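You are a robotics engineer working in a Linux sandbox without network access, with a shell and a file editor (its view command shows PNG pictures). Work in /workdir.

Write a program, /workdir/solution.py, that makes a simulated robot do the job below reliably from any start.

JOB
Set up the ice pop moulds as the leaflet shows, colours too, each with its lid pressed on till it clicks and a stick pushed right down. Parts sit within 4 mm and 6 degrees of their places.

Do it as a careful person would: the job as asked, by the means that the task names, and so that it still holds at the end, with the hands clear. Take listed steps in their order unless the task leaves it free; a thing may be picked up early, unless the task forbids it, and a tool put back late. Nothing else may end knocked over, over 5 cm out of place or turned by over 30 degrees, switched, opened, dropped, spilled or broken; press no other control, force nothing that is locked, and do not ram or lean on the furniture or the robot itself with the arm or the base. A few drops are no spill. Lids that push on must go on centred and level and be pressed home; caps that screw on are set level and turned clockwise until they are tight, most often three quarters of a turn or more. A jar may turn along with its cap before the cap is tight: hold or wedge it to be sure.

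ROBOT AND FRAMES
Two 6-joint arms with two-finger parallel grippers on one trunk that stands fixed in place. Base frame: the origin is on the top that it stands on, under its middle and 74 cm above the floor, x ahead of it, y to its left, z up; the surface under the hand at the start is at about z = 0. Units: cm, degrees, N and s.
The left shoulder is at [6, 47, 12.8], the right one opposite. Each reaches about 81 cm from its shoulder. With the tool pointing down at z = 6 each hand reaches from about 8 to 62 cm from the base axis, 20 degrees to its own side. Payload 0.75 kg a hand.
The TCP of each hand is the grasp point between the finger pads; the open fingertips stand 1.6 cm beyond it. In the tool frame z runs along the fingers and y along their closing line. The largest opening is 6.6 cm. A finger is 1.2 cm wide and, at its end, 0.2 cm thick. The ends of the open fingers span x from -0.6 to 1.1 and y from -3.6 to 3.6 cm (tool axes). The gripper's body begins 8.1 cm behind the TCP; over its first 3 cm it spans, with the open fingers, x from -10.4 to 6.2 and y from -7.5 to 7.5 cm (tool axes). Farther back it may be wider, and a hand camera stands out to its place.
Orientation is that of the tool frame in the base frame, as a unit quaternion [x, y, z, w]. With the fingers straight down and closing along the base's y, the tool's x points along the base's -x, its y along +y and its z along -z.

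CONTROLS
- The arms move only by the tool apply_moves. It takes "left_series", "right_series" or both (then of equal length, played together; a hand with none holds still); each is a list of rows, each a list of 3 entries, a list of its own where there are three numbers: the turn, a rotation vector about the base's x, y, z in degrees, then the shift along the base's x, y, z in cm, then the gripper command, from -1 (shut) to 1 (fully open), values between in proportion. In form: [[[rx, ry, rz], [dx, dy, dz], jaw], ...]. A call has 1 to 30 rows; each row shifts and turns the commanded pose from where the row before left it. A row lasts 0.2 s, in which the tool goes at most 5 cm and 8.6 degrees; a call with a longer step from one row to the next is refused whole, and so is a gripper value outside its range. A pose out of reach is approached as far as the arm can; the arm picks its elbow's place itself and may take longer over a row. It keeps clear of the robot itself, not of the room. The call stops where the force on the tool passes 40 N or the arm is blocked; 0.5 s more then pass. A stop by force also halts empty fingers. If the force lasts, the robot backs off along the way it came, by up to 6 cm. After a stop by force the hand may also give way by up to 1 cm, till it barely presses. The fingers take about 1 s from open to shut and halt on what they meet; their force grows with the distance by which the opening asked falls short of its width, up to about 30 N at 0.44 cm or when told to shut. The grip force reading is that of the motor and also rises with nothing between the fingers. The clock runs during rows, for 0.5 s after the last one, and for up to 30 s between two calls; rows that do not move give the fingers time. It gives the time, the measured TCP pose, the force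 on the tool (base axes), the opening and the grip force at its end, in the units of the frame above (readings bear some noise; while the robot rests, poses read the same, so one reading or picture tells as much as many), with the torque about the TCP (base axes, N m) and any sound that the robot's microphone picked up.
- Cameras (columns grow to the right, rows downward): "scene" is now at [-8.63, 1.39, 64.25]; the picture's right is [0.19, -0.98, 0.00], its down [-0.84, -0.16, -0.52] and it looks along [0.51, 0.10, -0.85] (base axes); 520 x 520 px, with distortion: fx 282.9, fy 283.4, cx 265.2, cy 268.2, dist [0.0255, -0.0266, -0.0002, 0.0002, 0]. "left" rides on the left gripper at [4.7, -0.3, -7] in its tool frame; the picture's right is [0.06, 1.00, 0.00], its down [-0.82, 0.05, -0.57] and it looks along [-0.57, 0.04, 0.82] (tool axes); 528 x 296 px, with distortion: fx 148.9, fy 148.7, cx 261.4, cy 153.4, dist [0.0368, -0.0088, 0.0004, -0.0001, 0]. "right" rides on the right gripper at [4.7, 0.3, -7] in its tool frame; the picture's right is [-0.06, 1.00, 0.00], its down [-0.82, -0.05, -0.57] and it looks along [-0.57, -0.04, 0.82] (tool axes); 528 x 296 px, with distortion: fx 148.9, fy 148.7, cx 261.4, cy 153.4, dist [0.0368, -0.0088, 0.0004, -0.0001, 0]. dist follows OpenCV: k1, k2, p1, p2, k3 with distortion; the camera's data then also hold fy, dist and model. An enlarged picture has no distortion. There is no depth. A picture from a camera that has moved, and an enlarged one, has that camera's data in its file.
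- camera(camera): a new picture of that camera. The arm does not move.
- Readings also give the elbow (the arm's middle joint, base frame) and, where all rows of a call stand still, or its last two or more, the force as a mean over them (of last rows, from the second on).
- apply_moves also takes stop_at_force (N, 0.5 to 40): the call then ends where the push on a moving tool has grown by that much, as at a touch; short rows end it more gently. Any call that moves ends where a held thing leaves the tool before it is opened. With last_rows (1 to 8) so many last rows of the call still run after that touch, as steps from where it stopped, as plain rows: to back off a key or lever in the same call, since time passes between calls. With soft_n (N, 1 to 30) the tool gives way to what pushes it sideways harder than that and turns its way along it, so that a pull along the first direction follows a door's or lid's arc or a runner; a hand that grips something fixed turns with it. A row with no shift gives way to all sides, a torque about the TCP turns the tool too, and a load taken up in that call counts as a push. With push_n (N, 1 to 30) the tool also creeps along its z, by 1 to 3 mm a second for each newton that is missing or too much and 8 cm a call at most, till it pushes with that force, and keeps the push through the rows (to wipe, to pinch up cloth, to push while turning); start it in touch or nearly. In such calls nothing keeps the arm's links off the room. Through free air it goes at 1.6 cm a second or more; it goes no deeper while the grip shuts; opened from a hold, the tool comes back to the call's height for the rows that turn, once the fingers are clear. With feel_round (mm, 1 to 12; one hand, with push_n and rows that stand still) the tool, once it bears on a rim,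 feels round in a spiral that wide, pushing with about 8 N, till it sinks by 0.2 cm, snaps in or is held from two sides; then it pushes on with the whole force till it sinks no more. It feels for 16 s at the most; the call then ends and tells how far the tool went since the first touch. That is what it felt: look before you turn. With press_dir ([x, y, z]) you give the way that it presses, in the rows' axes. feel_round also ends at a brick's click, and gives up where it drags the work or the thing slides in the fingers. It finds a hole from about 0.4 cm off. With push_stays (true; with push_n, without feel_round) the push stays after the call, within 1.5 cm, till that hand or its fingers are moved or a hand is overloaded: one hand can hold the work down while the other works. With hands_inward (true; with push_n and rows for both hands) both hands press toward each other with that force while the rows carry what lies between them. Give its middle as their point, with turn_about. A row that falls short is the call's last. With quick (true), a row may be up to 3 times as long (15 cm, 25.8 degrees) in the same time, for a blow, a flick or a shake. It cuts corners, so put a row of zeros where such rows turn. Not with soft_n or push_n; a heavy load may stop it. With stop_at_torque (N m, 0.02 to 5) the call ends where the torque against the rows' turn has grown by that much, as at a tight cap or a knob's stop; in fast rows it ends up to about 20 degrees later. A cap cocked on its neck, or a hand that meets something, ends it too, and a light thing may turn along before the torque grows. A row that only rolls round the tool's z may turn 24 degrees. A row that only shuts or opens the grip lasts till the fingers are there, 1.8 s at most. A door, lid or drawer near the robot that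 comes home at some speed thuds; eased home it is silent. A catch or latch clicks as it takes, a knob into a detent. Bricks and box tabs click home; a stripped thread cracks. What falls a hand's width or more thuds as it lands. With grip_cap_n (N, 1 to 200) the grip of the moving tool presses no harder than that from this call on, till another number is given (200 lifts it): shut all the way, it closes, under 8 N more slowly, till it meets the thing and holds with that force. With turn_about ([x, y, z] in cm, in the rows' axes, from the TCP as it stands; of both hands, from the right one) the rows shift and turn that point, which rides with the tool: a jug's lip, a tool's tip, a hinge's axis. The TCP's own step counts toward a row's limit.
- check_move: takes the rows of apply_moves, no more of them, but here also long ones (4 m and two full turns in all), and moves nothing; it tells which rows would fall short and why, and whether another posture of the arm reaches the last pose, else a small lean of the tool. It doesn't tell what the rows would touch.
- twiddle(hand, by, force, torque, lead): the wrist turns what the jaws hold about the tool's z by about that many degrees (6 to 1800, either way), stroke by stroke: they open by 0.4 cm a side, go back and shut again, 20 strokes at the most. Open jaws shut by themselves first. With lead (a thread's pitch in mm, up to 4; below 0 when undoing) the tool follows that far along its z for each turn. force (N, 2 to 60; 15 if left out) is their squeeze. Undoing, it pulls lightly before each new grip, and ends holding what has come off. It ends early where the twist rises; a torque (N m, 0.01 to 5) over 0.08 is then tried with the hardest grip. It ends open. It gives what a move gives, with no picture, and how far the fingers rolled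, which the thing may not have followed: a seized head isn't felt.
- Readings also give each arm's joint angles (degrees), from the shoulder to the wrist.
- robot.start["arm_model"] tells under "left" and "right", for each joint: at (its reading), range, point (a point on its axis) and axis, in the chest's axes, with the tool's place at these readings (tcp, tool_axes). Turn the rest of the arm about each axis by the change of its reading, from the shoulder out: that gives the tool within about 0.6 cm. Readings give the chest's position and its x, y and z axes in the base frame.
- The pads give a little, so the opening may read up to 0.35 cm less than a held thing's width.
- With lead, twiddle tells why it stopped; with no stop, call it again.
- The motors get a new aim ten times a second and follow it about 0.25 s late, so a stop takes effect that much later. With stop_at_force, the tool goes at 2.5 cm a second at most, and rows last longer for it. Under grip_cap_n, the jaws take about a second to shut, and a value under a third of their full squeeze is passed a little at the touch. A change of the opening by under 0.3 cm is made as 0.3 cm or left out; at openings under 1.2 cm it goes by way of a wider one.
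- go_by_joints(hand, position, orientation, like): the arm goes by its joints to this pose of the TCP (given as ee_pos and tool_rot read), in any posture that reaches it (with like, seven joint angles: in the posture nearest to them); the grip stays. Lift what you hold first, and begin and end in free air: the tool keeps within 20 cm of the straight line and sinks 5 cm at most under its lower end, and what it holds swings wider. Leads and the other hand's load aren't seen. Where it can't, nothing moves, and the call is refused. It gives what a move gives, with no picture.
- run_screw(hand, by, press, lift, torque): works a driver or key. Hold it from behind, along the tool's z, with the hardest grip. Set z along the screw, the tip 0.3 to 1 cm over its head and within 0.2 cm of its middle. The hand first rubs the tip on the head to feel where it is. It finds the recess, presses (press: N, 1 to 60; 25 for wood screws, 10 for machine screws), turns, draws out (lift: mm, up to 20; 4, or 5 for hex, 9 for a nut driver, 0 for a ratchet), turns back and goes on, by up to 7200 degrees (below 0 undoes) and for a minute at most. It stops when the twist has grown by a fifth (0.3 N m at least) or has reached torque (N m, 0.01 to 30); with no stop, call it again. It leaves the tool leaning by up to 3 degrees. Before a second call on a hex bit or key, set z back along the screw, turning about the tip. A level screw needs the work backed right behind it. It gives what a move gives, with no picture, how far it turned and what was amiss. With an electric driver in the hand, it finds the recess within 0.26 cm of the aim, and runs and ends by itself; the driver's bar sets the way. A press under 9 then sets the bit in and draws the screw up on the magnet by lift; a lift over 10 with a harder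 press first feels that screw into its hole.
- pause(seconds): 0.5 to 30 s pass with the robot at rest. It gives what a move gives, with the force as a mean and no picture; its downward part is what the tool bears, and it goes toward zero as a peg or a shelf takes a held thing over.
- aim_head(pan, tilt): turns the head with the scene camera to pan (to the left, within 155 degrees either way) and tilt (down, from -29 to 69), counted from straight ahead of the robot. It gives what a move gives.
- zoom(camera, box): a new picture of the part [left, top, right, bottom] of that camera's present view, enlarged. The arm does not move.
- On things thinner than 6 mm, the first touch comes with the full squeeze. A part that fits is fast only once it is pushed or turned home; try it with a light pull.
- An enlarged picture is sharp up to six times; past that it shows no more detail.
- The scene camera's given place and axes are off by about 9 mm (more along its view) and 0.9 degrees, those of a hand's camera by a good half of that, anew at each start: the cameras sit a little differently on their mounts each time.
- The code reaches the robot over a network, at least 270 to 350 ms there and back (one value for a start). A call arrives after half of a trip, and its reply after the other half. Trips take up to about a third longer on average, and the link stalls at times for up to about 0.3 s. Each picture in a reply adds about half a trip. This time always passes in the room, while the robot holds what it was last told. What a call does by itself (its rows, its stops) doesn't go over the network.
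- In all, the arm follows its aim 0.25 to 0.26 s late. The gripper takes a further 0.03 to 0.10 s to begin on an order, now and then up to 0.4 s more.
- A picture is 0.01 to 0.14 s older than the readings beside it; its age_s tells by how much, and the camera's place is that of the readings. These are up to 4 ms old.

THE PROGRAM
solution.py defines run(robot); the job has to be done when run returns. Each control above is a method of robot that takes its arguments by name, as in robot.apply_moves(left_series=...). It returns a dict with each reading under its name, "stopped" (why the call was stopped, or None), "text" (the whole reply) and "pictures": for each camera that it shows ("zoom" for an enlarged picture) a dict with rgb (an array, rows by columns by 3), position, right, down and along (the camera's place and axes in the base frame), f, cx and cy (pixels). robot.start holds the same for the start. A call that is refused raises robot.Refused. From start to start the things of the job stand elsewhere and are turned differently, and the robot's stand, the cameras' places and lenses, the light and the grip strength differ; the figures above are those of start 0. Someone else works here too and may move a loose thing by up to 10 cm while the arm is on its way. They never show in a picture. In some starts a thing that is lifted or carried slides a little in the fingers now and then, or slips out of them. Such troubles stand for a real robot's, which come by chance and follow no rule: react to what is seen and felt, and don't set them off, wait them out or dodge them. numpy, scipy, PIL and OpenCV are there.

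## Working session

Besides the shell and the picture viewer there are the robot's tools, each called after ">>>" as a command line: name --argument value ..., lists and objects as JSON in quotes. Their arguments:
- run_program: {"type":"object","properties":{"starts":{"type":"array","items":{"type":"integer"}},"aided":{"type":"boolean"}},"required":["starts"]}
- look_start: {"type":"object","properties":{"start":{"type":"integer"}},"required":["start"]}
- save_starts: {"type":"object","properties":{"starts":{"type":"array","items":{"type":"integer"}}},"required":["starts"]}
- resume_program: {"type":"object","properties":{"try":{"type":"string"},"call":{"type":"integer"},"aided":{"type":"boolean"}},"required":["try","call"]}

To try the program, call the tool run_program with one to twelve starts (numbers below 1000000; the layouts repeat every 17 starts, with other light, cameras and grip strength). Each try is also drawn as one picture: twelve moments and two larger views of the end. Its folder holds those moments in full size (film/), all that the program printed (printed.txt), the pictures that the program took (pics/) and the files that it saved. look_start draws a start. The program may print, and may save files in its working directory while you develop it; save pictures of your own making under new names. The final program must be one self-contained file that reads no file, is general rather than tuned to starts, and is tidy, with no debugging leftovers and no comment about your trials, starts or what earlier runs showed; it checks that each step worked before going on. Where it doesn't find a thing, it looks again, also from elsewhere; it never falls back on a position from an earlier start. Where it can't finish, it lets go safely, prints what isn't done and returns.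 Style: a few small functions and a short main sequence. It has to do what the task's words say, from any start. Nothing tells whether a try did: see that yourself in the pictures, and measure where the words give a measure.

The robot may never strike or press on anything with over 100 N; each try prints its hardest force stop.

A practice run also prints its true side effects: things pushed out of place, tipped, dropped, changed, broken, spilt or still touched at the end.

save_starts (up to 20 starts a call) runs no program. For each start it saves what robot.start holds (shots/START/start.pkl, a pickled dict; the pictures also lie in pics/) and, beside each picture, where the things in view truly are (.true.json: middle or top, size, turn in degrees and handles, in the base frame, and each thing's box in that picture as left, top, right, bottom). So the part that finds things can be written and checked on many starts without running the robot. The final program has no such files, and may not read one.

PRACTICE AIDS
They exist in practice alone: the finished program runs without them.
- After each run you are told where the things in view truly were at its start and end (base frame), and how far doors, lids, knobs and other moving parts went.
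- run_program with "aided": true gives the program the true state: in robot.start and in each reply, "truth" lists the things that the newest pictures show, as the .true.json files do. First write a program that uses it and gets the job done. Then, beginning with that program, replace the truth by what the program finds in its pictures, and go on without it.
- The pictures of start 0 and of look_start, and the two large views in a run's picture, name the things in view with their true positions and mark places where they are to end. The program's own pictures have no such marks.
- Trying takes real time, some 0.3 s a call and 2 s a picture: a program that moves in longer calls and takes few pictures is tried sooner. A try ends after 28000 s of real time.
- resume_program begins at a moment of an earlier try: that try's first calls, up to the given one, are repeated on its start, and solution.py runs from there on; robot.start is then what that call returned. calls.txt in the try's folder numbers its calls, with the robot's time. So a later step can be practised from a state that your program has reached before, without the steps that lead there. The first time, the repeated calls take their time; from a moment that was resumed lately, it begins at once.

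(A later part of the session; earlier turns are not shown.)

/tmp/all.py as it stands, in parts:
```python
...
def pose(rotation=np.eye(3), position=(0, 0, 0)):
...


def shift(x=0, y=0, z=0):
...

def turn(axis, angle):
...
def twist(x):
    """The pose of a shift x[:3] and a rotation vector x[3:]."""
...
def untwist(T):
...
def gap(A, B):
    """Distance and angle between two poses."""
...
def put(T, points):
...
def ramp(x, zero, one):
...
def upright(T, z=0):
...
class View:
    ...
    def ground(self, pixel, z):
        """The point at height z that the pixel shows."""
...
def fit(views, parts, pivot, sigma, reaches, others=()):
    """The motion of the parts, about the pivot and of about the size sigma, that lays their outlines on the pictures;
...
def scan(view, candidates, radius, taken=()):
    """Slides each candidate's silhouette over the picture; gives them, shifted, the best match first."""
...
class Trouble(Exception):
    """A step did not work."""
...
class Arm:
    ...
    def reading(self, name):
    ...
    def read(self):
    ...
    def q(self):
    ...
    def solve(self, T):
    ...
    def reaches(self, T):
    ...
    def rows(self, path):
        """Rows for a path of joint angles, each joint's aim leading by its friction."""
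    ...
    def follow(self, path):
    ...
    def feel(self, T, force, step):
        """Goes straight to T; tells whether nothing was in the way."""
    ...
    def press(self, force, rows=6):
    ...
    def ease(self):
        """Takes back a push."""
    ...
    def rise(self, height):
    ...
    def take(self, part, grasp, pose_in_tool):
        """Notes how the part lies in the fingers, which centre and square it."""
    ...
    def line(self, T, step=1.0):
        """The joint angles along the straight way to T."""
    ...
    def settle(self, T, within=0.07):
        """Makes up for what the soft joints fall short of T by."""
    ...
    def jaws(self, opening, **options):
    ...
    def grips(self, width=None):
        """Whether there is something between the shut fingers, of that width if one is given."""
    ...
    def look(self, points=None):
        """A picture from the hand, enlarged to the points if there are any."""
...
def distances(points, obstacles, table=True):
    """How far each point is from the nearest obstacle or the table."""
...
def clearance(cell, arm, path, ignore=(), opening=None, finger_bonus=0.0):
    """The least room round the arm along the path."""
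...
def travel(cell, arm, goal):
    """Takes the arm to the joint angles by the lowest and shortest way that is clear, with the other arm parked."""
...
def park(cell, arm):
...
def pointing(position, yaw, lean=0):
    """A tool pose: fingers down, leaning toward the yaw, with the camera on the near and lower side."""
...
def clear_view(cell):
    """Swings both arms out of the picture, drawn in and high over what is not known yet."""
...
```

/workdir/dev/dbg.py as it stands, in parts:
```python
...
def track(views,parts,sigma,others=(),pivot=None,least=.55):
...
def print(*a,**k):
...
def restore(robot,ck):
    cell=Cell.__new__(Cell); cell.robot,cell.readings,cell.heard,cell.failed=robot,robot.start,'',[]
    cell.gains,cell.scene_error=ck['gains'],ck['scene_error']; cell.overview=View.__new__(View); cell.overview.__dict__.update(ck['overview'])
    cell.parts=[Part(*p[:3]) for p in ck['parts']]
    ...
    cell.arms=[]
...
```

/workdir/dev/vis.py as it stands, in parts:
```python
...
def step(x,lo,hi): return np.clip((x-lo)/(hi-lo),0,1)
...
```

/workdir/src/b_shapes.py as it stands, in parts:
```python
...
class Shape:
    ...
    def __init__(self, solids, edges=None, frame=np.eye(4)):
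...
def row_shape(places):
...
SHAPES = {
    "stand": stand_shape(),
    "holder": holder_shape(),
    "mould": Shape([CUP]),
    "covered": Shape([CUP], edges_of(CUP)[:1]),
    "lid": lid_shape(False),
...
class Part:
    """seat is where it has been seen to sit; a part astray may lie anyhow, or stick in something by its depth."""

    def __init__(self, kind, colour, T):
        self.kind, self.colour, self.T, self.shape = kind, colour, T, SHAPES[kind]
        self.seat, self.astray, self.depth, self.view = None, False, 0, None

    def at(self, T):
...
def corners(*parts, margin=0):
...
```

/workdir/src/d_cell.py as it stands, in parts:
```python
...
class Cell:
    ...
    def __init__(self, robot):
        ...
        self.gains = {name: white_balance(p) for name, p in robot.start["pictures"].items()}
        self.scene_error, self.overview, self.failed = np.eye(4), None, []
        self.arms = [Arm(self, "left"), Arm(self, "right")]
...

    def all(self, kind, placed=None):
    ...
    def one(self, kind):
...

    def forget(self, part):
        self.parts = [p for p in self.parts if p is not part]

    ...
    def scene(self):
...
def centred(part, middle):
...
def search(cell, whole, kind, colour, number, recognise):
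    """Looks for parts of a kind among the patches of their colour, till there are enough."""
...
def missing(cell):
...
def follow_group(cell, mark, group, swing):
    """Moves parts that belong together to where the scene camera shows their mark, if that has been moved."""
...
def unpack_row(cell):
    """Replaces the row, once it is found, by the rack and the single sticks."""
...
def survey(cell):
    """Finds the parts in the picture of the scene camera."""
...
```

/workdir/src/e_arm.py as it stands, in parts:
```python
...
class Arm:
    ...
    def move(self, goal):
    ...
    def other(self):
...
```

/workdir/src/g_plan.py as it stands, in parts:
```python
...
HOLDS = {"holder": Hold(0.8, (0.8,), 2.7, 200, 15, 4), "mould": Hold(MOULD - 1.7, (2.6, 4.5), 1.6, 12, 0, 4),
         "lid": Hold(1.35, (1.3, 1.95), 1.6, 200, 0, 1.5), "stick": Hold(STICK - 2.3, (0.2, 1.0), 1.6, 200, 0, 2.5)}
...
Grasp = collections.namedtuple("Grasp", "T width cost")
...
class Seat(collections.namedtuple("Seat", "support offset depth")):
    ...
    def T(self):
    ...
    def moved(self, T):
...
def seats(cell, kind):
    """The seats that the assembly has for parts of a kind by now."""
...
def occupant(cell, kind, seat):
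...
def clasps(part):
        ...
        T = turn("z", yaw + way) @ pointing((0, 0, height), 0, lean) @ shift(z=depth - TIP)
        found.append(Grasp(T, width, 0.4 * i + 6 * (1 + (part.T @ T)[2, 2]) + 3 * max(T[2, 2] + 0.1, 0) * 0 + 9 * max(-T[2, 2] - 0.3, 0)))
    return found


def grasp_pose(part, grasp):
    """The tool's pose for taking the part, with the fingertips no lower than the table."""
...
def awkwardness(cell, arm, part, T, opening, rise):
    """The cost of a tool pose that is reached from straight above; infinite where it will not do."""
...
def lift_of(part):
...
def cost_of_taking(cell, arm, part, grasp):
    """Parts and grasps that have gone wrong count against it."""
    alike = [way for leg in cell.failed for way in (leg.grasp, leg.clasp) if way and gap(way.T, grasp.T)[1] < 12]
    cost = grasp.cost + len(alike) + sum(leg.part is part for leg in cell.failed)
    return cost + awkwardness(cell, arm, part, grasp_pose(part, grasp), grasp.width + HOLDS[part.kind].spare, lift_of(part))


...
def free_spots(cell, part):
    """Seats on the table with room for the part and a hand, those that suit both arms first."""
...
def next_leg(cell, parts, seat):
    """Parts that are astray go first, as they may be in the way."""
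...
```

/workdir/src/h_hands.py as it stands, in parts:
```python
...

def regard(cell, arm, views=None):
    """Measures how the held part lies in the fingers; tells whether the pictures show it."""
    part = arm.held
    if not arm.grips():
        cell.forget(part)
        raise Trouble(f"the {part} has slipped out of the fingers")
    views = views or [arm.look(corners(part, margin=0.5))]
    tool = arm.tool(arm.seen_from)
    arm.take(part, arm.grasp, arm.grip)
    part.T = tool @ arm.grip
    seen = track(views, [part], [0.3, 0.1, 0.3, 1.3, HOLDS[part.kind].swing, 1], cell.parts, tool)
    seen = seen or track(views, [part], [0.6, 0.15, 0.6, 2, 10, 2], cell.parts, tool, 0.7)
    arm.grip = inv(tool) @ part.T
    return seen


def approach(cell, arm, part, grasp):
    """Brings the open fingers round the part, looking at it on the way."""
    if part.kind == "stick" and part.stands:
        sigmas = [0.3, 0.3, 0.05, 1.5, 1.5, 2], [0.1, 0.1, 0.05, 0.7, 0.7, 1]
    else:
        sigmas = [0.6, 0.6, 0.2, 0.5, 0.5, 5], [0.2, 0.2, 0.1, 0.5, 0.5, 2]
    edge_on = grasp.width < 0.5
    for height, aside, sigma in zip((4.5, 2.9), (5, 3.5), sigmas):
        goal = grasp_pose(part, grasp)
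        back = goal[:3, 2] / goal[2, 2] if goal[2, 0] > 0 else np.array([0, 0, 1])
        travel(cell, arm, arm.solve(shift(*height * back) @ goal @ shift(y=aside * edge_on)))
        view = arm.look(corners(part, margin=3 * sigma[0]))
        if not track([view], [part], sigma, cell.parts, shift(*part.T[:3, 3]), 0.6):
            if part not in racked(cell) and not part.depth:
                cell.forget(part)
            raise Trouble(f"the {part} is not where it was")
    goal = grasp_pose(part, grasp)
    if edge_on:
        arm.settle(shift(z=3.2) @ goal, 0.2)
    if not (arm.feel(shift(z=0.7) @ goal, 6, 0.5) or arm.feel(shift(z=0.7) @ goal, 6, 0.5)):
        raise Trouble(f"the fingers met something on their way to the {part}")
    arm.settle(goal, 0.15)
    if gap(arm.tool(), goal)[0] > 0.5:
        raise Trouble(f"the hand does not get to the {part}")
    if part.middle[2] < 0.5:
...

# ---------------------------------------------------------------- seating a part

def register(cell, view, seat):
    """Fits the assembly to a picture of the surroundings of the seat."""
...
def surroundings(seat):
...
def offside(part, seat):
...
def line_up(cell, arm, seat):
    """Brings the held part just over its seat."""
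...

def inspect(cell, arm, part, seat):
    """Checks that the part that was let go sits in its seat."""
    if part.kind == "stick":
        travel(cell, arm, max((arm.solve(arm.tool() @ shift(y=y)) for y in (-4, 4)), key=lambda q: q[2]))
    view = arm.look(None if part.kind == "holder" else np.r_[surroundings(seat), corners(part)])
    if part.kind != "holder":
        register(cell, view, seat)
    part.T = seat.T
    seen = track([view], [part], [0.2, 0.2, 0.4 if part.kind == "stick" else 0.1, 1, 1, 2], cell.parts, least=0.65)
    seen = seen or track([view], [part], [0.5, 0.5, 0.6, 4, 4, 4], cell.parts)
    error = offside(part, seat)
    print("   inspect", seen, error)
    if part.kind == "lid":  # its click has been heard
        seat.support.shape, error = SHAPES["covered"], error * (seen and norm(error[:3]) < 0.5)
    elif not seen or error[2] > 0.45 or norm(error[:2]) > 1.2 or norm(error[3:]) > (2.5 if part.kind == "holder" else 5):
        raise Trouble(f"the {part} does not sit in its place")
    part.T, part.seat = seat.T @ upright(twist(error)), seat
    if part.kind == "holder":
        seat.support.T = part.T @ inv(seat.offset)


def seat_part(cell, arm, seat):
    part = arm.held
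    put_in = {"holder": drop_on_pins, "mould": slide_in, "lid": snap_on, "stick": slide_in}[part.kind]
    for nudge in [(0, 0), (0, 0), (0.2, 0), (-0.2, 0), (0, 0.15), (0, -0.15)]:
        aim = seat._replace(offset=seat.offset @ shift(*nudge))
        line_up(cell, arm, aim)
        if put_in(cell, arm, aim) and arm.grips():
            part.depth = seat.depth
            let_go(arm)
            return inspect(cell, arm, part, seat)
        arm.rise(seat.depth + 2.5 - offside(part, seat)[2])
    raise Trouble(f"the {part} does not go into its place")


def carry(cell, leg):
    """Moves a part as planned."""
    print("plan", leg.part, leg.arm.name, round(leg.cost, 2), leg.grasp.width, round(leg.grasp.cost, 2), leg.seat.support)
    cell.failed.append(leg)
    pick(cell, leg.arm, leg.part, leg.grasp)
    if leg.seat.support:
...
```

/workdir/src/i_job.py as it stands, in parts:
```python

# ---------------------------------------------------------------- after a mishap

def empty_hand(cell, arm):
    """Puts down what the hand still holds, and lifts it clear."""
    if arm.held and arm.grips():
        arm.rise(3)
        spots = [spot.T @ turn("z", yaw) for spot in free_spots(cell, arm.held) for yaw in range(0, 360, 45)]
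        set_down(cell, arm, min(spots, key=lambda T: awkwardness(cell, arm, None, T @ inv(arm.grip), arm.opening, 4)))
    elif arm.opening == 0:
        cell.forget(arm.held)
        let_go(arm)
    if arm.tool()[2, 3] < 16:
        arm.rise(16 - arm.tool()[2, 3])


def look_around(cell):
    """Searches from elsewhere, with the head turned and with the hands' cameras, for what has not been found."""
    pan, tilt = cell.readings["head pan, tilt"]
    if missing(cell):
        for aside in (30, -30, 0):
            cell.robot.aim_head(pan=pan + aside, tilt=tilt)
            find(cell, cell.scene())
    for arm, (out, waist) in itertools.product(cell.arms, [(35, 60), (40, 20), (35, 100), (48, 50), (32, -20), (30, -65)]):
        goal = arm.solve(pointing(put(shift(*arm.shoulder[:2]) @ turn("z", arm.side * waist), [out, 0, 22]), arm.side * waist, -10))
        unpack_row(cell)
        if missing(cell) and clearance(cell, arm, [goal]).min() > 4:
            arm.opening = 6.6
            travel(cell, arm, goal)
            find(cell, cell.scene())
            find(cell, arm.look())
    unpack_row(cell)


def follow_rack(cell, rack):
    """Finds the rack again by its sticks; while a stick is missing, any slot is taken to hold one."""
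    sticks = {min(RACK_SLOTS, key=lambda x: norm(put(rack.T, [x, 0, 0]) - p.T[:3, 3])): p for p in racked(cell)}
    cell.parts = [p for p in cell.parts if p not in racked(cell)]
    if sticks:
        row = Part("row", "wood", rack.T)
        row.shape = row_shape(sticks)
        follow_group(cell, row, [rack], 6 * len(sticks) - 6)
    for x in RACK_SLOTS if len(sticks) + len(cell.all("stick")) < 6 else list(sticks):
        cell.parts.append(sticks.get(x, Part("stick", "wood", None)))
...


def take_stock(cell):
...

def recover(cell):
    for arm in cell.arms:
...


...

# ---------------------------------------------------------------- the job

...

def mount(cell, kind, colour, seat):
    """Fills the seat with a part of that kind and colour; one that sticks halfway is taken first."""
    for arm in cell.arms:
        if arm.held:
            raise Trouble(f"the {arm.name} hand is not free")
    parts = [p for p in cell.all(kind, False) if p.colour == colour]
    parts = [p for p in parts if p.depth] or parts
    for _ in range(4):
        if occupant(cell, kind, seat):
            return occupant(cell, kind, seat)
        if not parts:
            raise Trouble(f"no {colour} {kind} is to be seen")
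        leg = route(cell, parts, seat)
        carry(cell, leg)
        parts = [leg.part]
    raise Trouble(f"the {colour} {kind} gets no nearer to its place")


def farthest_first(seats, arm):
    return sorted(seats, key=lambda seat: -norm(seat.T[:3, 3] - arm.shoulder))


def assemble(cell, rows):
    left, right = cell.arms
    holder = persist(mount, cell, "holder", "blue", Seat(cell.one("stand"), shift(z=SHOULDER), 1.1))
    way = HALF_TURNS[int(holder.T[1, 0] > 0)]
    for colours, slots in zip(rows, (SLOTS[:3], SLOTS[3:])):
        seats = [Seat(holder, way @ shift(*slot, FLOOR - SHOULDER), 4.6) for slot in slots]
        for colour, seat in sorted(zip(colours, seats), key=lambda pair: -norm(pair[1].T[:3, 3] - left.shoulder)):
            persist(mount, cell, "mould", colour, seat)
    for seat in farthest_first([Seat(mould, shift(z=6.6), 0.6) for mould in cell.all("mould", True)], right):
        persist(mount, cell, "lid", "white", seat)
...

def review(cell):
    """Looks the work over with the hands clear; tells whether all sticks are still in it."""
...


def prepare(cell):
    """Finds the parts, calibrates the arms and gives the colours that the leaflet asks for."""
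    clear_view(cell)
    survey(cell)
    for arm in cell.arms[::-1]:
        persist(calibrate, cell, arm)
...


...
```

```bash
cd /workdir; python3 - <<'EOF'
def sub(f,a,b):
    s=open('src/'+f).read(); assert s.count(a)==1,(f,a,s.count(a)); open('src/'+f,'w').write(s.replace(a,b))
def between(f,a,b,new):
    s=open('src/'+f).read(); assert s.count(a)==1,(f,a,s.count(a)); i=s.index(a); j=s.index(b,i) if b else len(s); open('src/'+f,'w').write(s[:i]+new+s[j:])
sub('g_plan.py','''        found.append(Grasp(T, width, 0.4 * i + 6 * (1 + (part.T @ T)[2, 2]) + 3 * max(T[2, 2] + 0.1, 0) * 0 + 9 * max(-T[2, 2] - 0.3, 0)))
''','''        if T[2, 2] > -0.3:
            found.append(Grasp(T, width, 0.4 * i + 6 * (1 + (part.T @ T)[2, 2])))
''')
between('g_plan.py','    """Parts and grasps that have gone wrong','    return cost + awk','''    """Parts and grasps that have been tried already count against it."""
    cost = grasp.cost + sum((p is part) + (a is arm and gap(g.T, grasp.T)[1] < 12) for a, p, g in cell.tried)
''')
sub('d_cell.py','self.scene_error, self.overview, self.failed =','self.scene_error, self.overview, self.tried =')

between('h_hands.py','def regard(','# ---------------------------------------------------------------- seating','''def regard(cell, arm, views=None):
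    """Measures how the held part lies in the fingers; tells whether the pictures show it."""
    part = arm.held
    views = views or [arm.look(corners(part, margin=0.5))]
    tool = arm.tool(arm.seen_from)
    arm.take(part, arm.grasp, arm.grip)
    part.T = tool @ arm.grip
    seen = track(views, [part], [0.3, 0.1, 0.3, 1.3, HOLDS[part.kind].swing, 1], cell.parts, tool)
    seen = seen or track(views, [part], [0.6, 0.15, 0.6, 2, 10, 2], cell.parts, tool, 0.7)
    arm.grip = inv(tool) @ part.T
    return seen


def doubts(arm, part):
    """How far the part may be from where it is thought to be, at a first look and at a second."""
    if part is arm.other.held:
        return [0.6, 0.6, 0.6, 4, 4, 4], [0.2, 0.2, 0.2, 1.5, 1.5, 1.5]
    if part.astray:
        return [0.3, 0.3, 0.2, 1.5, 1.5, 2], [0.15, 0.15, 0.1, 1, 1, 1]
    if part.kind == "stick":
        return [0.3, 0.3, 0.05, 1.5, 1.5, 2], [0.1, 0.1, 0.05, 0.7, 0.7, 1]
    return [0.6, 0.6, 0.2, 0.5, 0.5, 5], [0.2, 0.2, 0.1, 0.5, 0.5, 2]


def approach(cell, arm, part, grasp):
    """Brings the open fingers round the part, looking at it on the way; tells whether they have got there."""
    def before(distance, aside=0):
        goal = grasp_pose(part, grasp)
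        up = part.T[:3, 2] if part is arm.other.held else np.array([0, 0, 1])
        back = goal[:3, 2] / (goal[:3, 2] @ up) if goal[:3, 0] @ up > 0 else up
        return shift(*distance * back) @ goal @ shift(y=aside)

    edge_on = grasp.width < 0.5
    for distance, aside, sigma in zip((4.5, 2.9), (5, 3.5), doubts(arm, part)):
        travel(cell, arm, arm.solve(before(distance, aside * edge_on)))
        view = arm.look(corners(part, margin=3 * sigma[0]))
        if not track([view], [part], sigma, cell.parts, shift(*part.middle if part.astray else part.T[:3, 3]), 0.6):
            return False
    if edge_on:
        arm.settle(before(3.2), 0.2)
    if not (arm.feel(before(0.7), 6, 0.5) or arm.feel(before(0.7), 6, 0.5)):
        return False
    arm.settle(before(0), 0.15)
    return gap(arm.tool(), before(0))[0] < 0.5


def pick(cell, arm, part, grasp):
    """Takes the part from where it is, or from the other hand."""
    hold, giver = HOLDS[part.kind], arm.other
    cell.tried.append((arm, part, grasp))
    arm.opening = grasp.width + hold.spare
    if approach(cell, arm, part, grasp):
        if part.kind == "stick" and not part.stands and not giver.held and not arm.feel(arm.tool() @ shift(z=0.7), 3, 0.15):
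            arm.ease()
        arm.jaws(0, grip_cap_n=hold.force)
    print("   width", arm.reading("grip_width"), arm.reading("force"), untwist(inv(part.T @ grasp.T) @ arm.tool()))
    if arm.opening or not arm.grips(grasp.width):
        cell.forget(part)
        raise Trouble(f"the fingers did not get hold of the {part}")
    arm.take(part, grasp, inv(arm.tool()) @ part.T)
    if giver.held:
        release(giver)
        giver.move(giver.tool() @ shift(z=-5))
        park(cell, giver)
    else:
        arm.rise(lift_of(part))
    part.seat, part.astray, part.depth = None, part.astray and not part.stands and not giver.parked, 0


def release(arm):
    arm.held = None
    arm.jaws(arm.reading("grip_width") + 1.4)


def set_down(cell, arm, spot):
    part = arm.held
    travel(cell, arm, arm.solve(shift(z=3) @ spot @ inv(arm.grip)))
    regard(cell, arm)
    arm.follow(arm.line(shift(z=1.5) @ spot @ inv(arm.grip)))
    arm.feel(shift(z=0.2) @ spot @ inv(arm.grip), 4, 0.3)
    arm.press(2)
    arm.ease()
    release(arm)
    if part.kind == "stick" or not part.stands:
        cell.forget(part)
    part.T = upright(part.T)
    arm.rise(4)


''')
sub('h_hands.py','''    part.seat, part.astray, part.depth = None, part.astray and not part.stands and not giver.parked, 0
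''','''    part.seat, part.astray, part.depth = None, False, 0
''')
sub('h_hands.py','''    if part is arm.other.held:
        return [0.6''','''    if part is arm.other.held:
        return [0.6''')
sub('h_hands.py','shift(*part.middle if part.astray else part.T[:3, 3])','shift(*part.T[:3, 3] if part.stands else part.middle)')
between('h_hands.py','def inspect(','','''def inspect(cell, arm, part, seat):
    """Whether the part that was let go sits in its seat."""
    if part.kind == "stick":
        travel(cell, arm, max((arm.solve(arm.tool() @ shift(y=y)) for y in (-4, 4)), key=lambda q: q[2]))
    view = arm.look(None if part.kind == "holder" else np.r_[surroundings(seat), corners(part)])
    if part.kind != "holder":
        register(cell, view, seat)
    part.T = seat.T
    seen = track([view], [part], [0.2, 0.2, 0.4 if part.kind == "stick" else 0.1, 1, 1, 2], cell.parts, least=0.65)
    seen = seen or track([view], [part], [0.5, 0.5, 0.6, 4, 4, 4], cell.parts)
    error = offside(part, seat)
    print("   inspect", seen, error)
    if part.kind == "lid":  # its click has been heard
        error *= seen and norm(error[:3]) < 0.5
    elif not seen or error[2] > 0.45 or norm(error[:2]) > 1.2 or norm(error[3:]) > (2.5 if part.kind == "holder" else 5):
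        return False
    part.T = seat.T @ upright(twist(error))
    if part.kind == "holder":
        seat.support.T = part.T @ inv(seat.offset)
    return True


def seat_part(cell, arm, seat):
    part = arm.held
    put_in = {"holder": drop_on_pins, "mould": slide_in, "lid": snap_on, "stick": slide_in}[part.kind]
    for nudge in [(0, 0), (0, 0), (0.2, 0), (-0.2, 0), (0, 0.15), (0, -0.15)]:
        line_up(cell, arm, seat.moved(shift(*nudge)))
        if put_in(cell, arm, seat.moved(shift(*nudge))):
            break
        arm.rise(seat.depth + 2.5 - offside(part, seat)[2])
    else:
        raise Trouble(f"the {part} does not go into its place")
    release(arm)
    cell.forget(part)
    if part.kind == "lid":
        cell.add(part, seat)
    arm.rise(4)
    if not inspect(cell, arm, part, seat):
        raise Trouble(f"the {part} does not sit in its place")
    cell.add(part, seat)


def carry(cell, leg):
    """Moves a part as planned."""
    print("plan", leg.part, leg.arm.name, round(leg.cost, 2), leg.grasp.width, round(leg.grasp.cost, 2), leg.seat.support)
    if leg.clasp:
        giver = leg.arm.other
        print("   clasp", leg.clasp.width, leg.clasp.cost, giver.solve(leg.meeting @ leg.clasp.T), leg.arm.solve(leg.meeting @ leg.grasp.T))
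        pick(cell, giver, leg.part, leg.clasp)
        travel(cell, giver, giver.solve(leg.meeting @ leg.clasp.T))
        regard(cell, giver)
    pick(cell, leg.arm, leg.part, leg.grasp)
    if leg.seat.support:
        seat_part(cell, leg.arm, leg.seat)
    else:
        set_down(cell, leg.arm, leg.seat.T)


''')
sub('d_cell.py','''    def forget(self, part):''','''    def add(self, part, seat=None):
        self.forget(part)
        self.parts.append(part)
        part.seat = seat
        if seat and part.kind == "lid":
            seat.support.shape = SHAPES["covered"]

    def forget(self, part):''')

between('i_job.py','# ---------------------------------------------------------------- after a mishap','def follow_rack','''# ---------------------------------------------------------------- finding what has gone astray

ANY_WAY = Rotation.random(2400, random_state=0).as_matrix()


def close_views(cell, points, margin):
    """Pictures of the points from up to three sides, taken by the nearest hand that gets there."""
    for arm in sorted(cell.arms, key=lambda arm: norm(points[0] - arm.shoulder)):
        x, y, _ = points[0] - arm.shoulder
        sides = [(-60, 25), (60, 25), (0, -10), (-60, -25), (60, -25), (0, 25), (-30, 45), (30, 45), (0, 55), (0, -30)]
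        poses = [pointing(points[0], np.degrees(np.arctan2(y, x)) + yaw, lean) @ shift(-3.5, 0, -14) for yaw, lean in sides]
        goals = [arm.solve(T) for T in poses if arm.reaches(T)]
        goals, views = [q for q in goals if clearance(cell, arm, [q], opening=6.6)[0] > 2][:3], []
        for goal in goals if len(goals) > 1 else ():
            arm.opening = 6.6
            travel(cell, arm, goal)
            views.append(arm.look((points[:, None] + margin * np.r_[np.eye(3), -np.eye(3)]).reshape(-1, 3)))
        if views:
            return views
    return []


def silhouettes(cell, views, guesses, radius):
    """The guesses, each shifted to where the pictures show its silhouette best, the best first."""
    middle = guesses[0].middle
    sums, weights, totals = 0.02 * middle, 0.02 * np.eye(3), 0
    for view in views:
        eye = view.T[:3, 3]
        scores, pixels = scan(view, guesses, radius * view.focal[0] / norm(middle - eye), cell.parts)
        rays = view.rays(pixels)
        across = (np.eye(3) - rays[:, :, None] * rays[:, None]) * ramp(scores, 0, 200)[:, None, None]
        sums, weights, totals = sums + across @ eye, weights + across, totals + scores
    middles = np.linalg.solve(weights, sums[..., None])[..., 0]
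    return [centred(guesses[i], middles[i]) for i in np.argsort(-totals)]


def judge(cell, views, part, sigma, reaches):
    """Fits the part to all pictures; gives how much of its outline they then bear out, that share, and the part."""
    part = part.at(fit(views, [part], shift(*part.middle), sigma, reaches, cell.parts).motion @ part.T)
    fits = [fit([view], [part], shift(*part.middle), [0.1] * 3 + [0.7] * 3, (4, 3), cell.parts) for view in views]
    count, visible = sum(f.count for f in fits), sum(f.visible for f in fits)
    sunk = max(0, -distances(corners(part), [p for p in cell.parts if p.kind == "rack"] * (not part.depth)).min() - 0.3)
    return count * (count / (visible + 1)) ** 2 * np.exp(-sunk), count / (visible + 1), part


def make_out(cell, views, kind, colour, point, radius):
    """The part near the point in whatever pose the pictures show; None if they show none."""
    shape = SHAPES["fallen lid" if kind == "lid" else kind]
    for rotations, within in ((ANY_WAY[:300], radius), (ANY_WAY, 2.5)):
        guesses = silhouettes(cell, views, [centred(Part(kind, colour, pose(R), shape), point) for R in rotations], within)
        point = np.median([p.middle for p in guesses[:5]], axis=0)
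    guesses = guesses[:16]
    for seat in seats(cell, kind):
        if not occupant(cell, kind, seat) and norm(put(seat.T, shape.middle)[:2] - point[:2]) < 4:
            guesses += [Part(kind, colour, shift(z=z) @ seat.T, shape, seat.depth) for z in np.arange(0, seat.depth, 1.5)]
    judged = sorted((judge(cell, views, p, [0.5] * 3 + [3 if p.depth else 8] * 3, (14, 9, 5, 4)) for p in guesses), key=lambda j: -j[0])
    turned = [centred(p.at(p.T @ T), p.middle) for *_, p in judged[:3] for T in (np.eye(4), turn("x", 180))]
    score, share, part = max((judge(cell, views, p, [0.3] * 3 + [4] * 3, (9, 5, 4)) for p in turned), key=lambda j: j[0])
    print("   made out", part, round(score), round(share, 2), part.middle, part.T[:3, 2], part.depth)
    if score < 25 or share < 0.5:
        return None
    if kind == "stick" and part.T[2, 2] < 0:
        part = centred(part.at(part.T @ turn("x", 180)), part.middle)
    if kind != "stick" and part.T[2, 2] > 0.99 and part.T[2, 3] < 0.3:
        return Part(kind, colour, upright(part.T))
    part.shape, part.astray = SHAPES[kind], True
    return part


def examine(cell, whole, kind, colour, pixel, _):
    """The part that shows at the pixel, however it lies and on whatever, looked at from close by; or None."""
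    ray = np.array([whole.ground(pixel, z) for z in np.arange(14, 0, -0.5)])
    ray = ray[np.argmax(distances(ray, cell.parts) < 2):]
    views = close_views(cell, ray, SHAPES[kind].radius + 2)
    if views:
        return make_out(cell, views, kind, colour, ray[0], norm(ray[0] - ray[-1]) + 3)


def find(cell, whole):
    """Looks for what is missing in a picture that has just been taken."""
    for kind, colour, number in sorted(missing(cell), key=lambda entry: entry[0] in HOLDS):
        search(cell, whole, kind, colour, number, examine if kind in HOLDS else identify)
    unpack_row(cell)


def look_around(cell):
    """Searches from elsewhere, with the head turned and with the hands' cameras, for what has not been found."""
    pan, tilt = cell.readings["head pan, tilt"]
    for aside in (30, -30) if missing(cell) else ():
        cell.robot.aim_head(pan=pan + aside, tilt=tilt)
        try:
            find(cell, cell.scene())
        finally:
            cell.robot.aim_head(pan=pan, tilt=tilt)
            cell.scene()
    for arm, (out, waist) in itertools.product(cell.arms, [(35, 60), (48, 50), (40, 20), (35, 100), (32, -20), (30, -65)]):
        place = put(shift(*arm.shoulder[:2]) @ turn("z", arm.side * waist), [out, 0, 24])
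        goal = arm.solve(pointing(place, arm.side * waist, -10))
        if missing(cell) and clearance(cell, arm, [goal]).min() > 4:
            arm.opening = 6.6
            travel(cell, arm, goal)
            find(cell, arm.look())


''')
sub('b_shapes.py','''    def __init__(self, kind, colour, T):
        self.kind, self.colour, self.T, self.shape = kind, colour, T, SHAPES[kind]
        self.seat, self.astray, self.depth, self.view = None, False, 0, None
''','''    def __init__(self, kind, colour, T, shape=None, depth=0):
        self.kind, self.colour, self.T, self.shape = kind, colour, T, shape or SHAPES[kind]
        self.seat, self.astray, self.depth, self.view = None, False, depth, None
''')
sub('i_job.py','''        row = Part("row", "wood", rack.T)
        row.shape = row_shape(sticks)
        follow_group(cell, row, [rack], 6 * len(sticks) - 6)
''','''        follow_group(cell, Part("row", "wood", rack.T, row_shape(sticks)), [rack], 6 * len(sticks) - 6)
''')
between('i_job.py','def recover(cell):','# ---------------------------------------------------------------- the job','''# ---------------------------------------------------------------- after a mishap

def empty_hand(cell, arm):
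    """Puts down what the hand still holds, upright if it can, and takes the hand clear."""
    if arm.held:
        arm.rise(3)
        part, ways = arm.held, (np.eye(4), pointing((0, 0, 0), 0) @ arm.grip)
        part = arm.held
        cell.add(part)
        rests = [(centred(part.at(turn("z", yaw) @ way), 0), i) for i, way in enumerate(ways) for yaw in range(0, 360, 45)]
        spots = [(shift(*spot.T[:2, 3], -corners(p)[:, 2].min()) @ p.T, i) for spot in free_spots(cell, part) for p, i in rests]
        set_down(cell, arm, min(spots, key=lambda s: 4 * s[1] + awkwardness(cell, arm, None, s[0] @ inv(arm.grip), 0, 4))[0])
    elif arm.opening == 0:
        release(arm)
    if arm.other.held and not arm.parked:
        arm.move(arm.tool() @ shift(z=-5))
    elif arm.tool()[2, 3] < 16:
        arm.rise(16 - arm.tool()[2, 3])


def recover(cell):
    for arm in sorted(cell.arms, key=lambda arm: bool(arm.held)):
        empty_hand(cell, arm)
    take_stock(cell)


def persist(step, cell, *arguments):
    """Does a step, starting afresh after each mishap."""
    cell.tried = []
    for attempt in range(10):
        try:
            if attempt:
                recover(cell)
            return step(cell, *arguments)
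        except (Trouble, cell.robot.Refused) as trouble:
            print(f"Trying again: {trouble}.")
    raise Trouble("a step has gone wrong too often")


''')
sub('i_job.py','''        part, ways = arm.held, (np.eye(4), pointing((0, 0, 0), 0) @ arm.grip)
        part = arm.held
''','''        part, ways = arm.held, (np.eye(4), pointing((0, 0, 0), 0) @ arm.grip)
''')
between('i_job.py','def mount(cell','def review','''def mount(cell, kind, colour, seat):
    """Fills the seat with a part of that kind and colour."""
    parts = [p for p in cell.all(kind, False) if p.colour == colour]
    for _ in range(4):
        if occupant(cell, kind, seat):
            return
        if not parts:
            raise Trouble(f"no {colour} {kind} is to be seen")
        leg = next_leg(cell, parts, seat)
        carry(cell, leg)
        parts = [leg.part]
    raise Trouble(f"the {colour} {kind} gets no nearer to its place")


def mount_all(cell, kind, colours, places, arm):
    """Fills the seats, those farthest from the arm first."""
    for colour, seat in sorted(zip(colours, places), key=lambda pair: -norm(pair[1].T[:3, 3] - arm.shoulder)):
        persist(mount, cell, kind, colour, seat)


def assemble(cell, rows):
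    left, right = cell.arms
    persist(mount, cell, "holder", "blue", *seats(cell, "holder"))
    slots = seats(cell, "mould")[::-1 if cell.one("holder").T[1, 0] > 0 else 1]
    mount_all(cell, "mould", rows[0], slots[:3], left)
    mount_all(cell, "mould", rows[1], slots[3:], left)
    mount_all(cell, "lid", ["white"] * 6, seats(cell, "lid"), right)
    mount_all(cell, "stick", ["wood"] * 6, seats(cell, "stick"), right)


''')
sub('i_job.py','''    clear_view(cell)
    survey(cell)
''','''    clear_view(cell)
    survey(cell)
''')
sub('i_job.py','''    if missing(cell):
        take_stock(cell)
    return persist''','''    if missing(cell):
        persist(take_stock, cell)
    cell.one("stand")
    return persist''')
EOF
sed -i 's/cell.robot,cell.readings,cell.heard,cell.failed=/cell.robot,cell.readings,cell.heard,cell.tried=/' dev/dbg.py; dev/build.sh dbg.py e7.py; cat src/*.py > /tmp/all.py; python3 dev/lint.py /tmp/all.py | grep -v "^long\|unused local"; grep -n "slot_of\|let_go\|\.failed\|middle_height\|NO_PLAN\|\.grips()" src/*.py
```

```text
1779 solution.py
unused globals ['FLOOR', 'run']
```

```bash
cd /workdir; ls; ls src dev bak runs | head -150; wc -l src/*.py
```

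```text
__pycache__
bak
dev
pics
runs
shots
solution.py
src
start0
bak:
src_014
src_017
src_021
src_022
src_023

dev:
a.png
b.png
b0.py
base0.py
build.sh
cal.pkl
cal1.py
cal2.py
cal3.py
cal4.py
ckp.py
dbg.py
df.py
dimfit.py
e2.py
e3.py
e4.py
e5.py
e6.py
e7.py
fake.py
fm.py
g1.py
g2.py
g3.py
g4.py
lf.py
lint.py
m0.png
m1.png
mapcheck.py
mont.py
mv.py
mvs.py
reach.py
resume.py
rp.py
s1.py
s10.py
s11.py
s12.py
s13.py
s14.py
s15.py
s16.py
s17.py
s18.py
s2.py
s3.py
s4.py
s5.py
s6.py
s7.py
s8.py
s9.py
show.py
sol.py
sol021.py
t1.py
tr.py
vis.py

runs:
002_start1
003_start0
004_start0
005_start0
006_start1
006_start2
006_start6
006_start9
007_start0
008_start0
008_start13
008_start15
008_start16
008_start6
009_start0
009_start1
009_start15
010_start1
010_start4
010_start7
011_start12
011_start3
012_start12
012_start3
013_start12
013_start16
013_start3
013_start7
014_start12
014_start13
014_start3
014_start7
015_start3
016_start3
017_start102
017_start103
017_start104
017_start105
017_start106
017_start107
017_start108
017_start110
017_start111
017_start112
017_start116
017_start117
018_start7
019_start104
020_start117
021_start102
021_start103
021_start104
021_start108
021_start112
021_start3
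022_start206
022_start210
022_start215
022_start220
023_start238
023_start239
023_start242
023_start243
023_start244
023_start245
023_start246
023_start247
023_start248
023_start250
023_start251
023_start252

src:
a_geom.py
b_shapes.py
c_vision.py
d_cell.py
e_arm.py
f_travel.py
   77 src/a_geom.py
  126 src/b_shapes.py
  226 src/c_vision.py
  197 src/d_cell.py
  182 src/e_arm.py
  149 src/f_travel.py
  174 src/g_plan.py
  257 src/h_hands.py
  263 src/i_job.py
 1651 total
```

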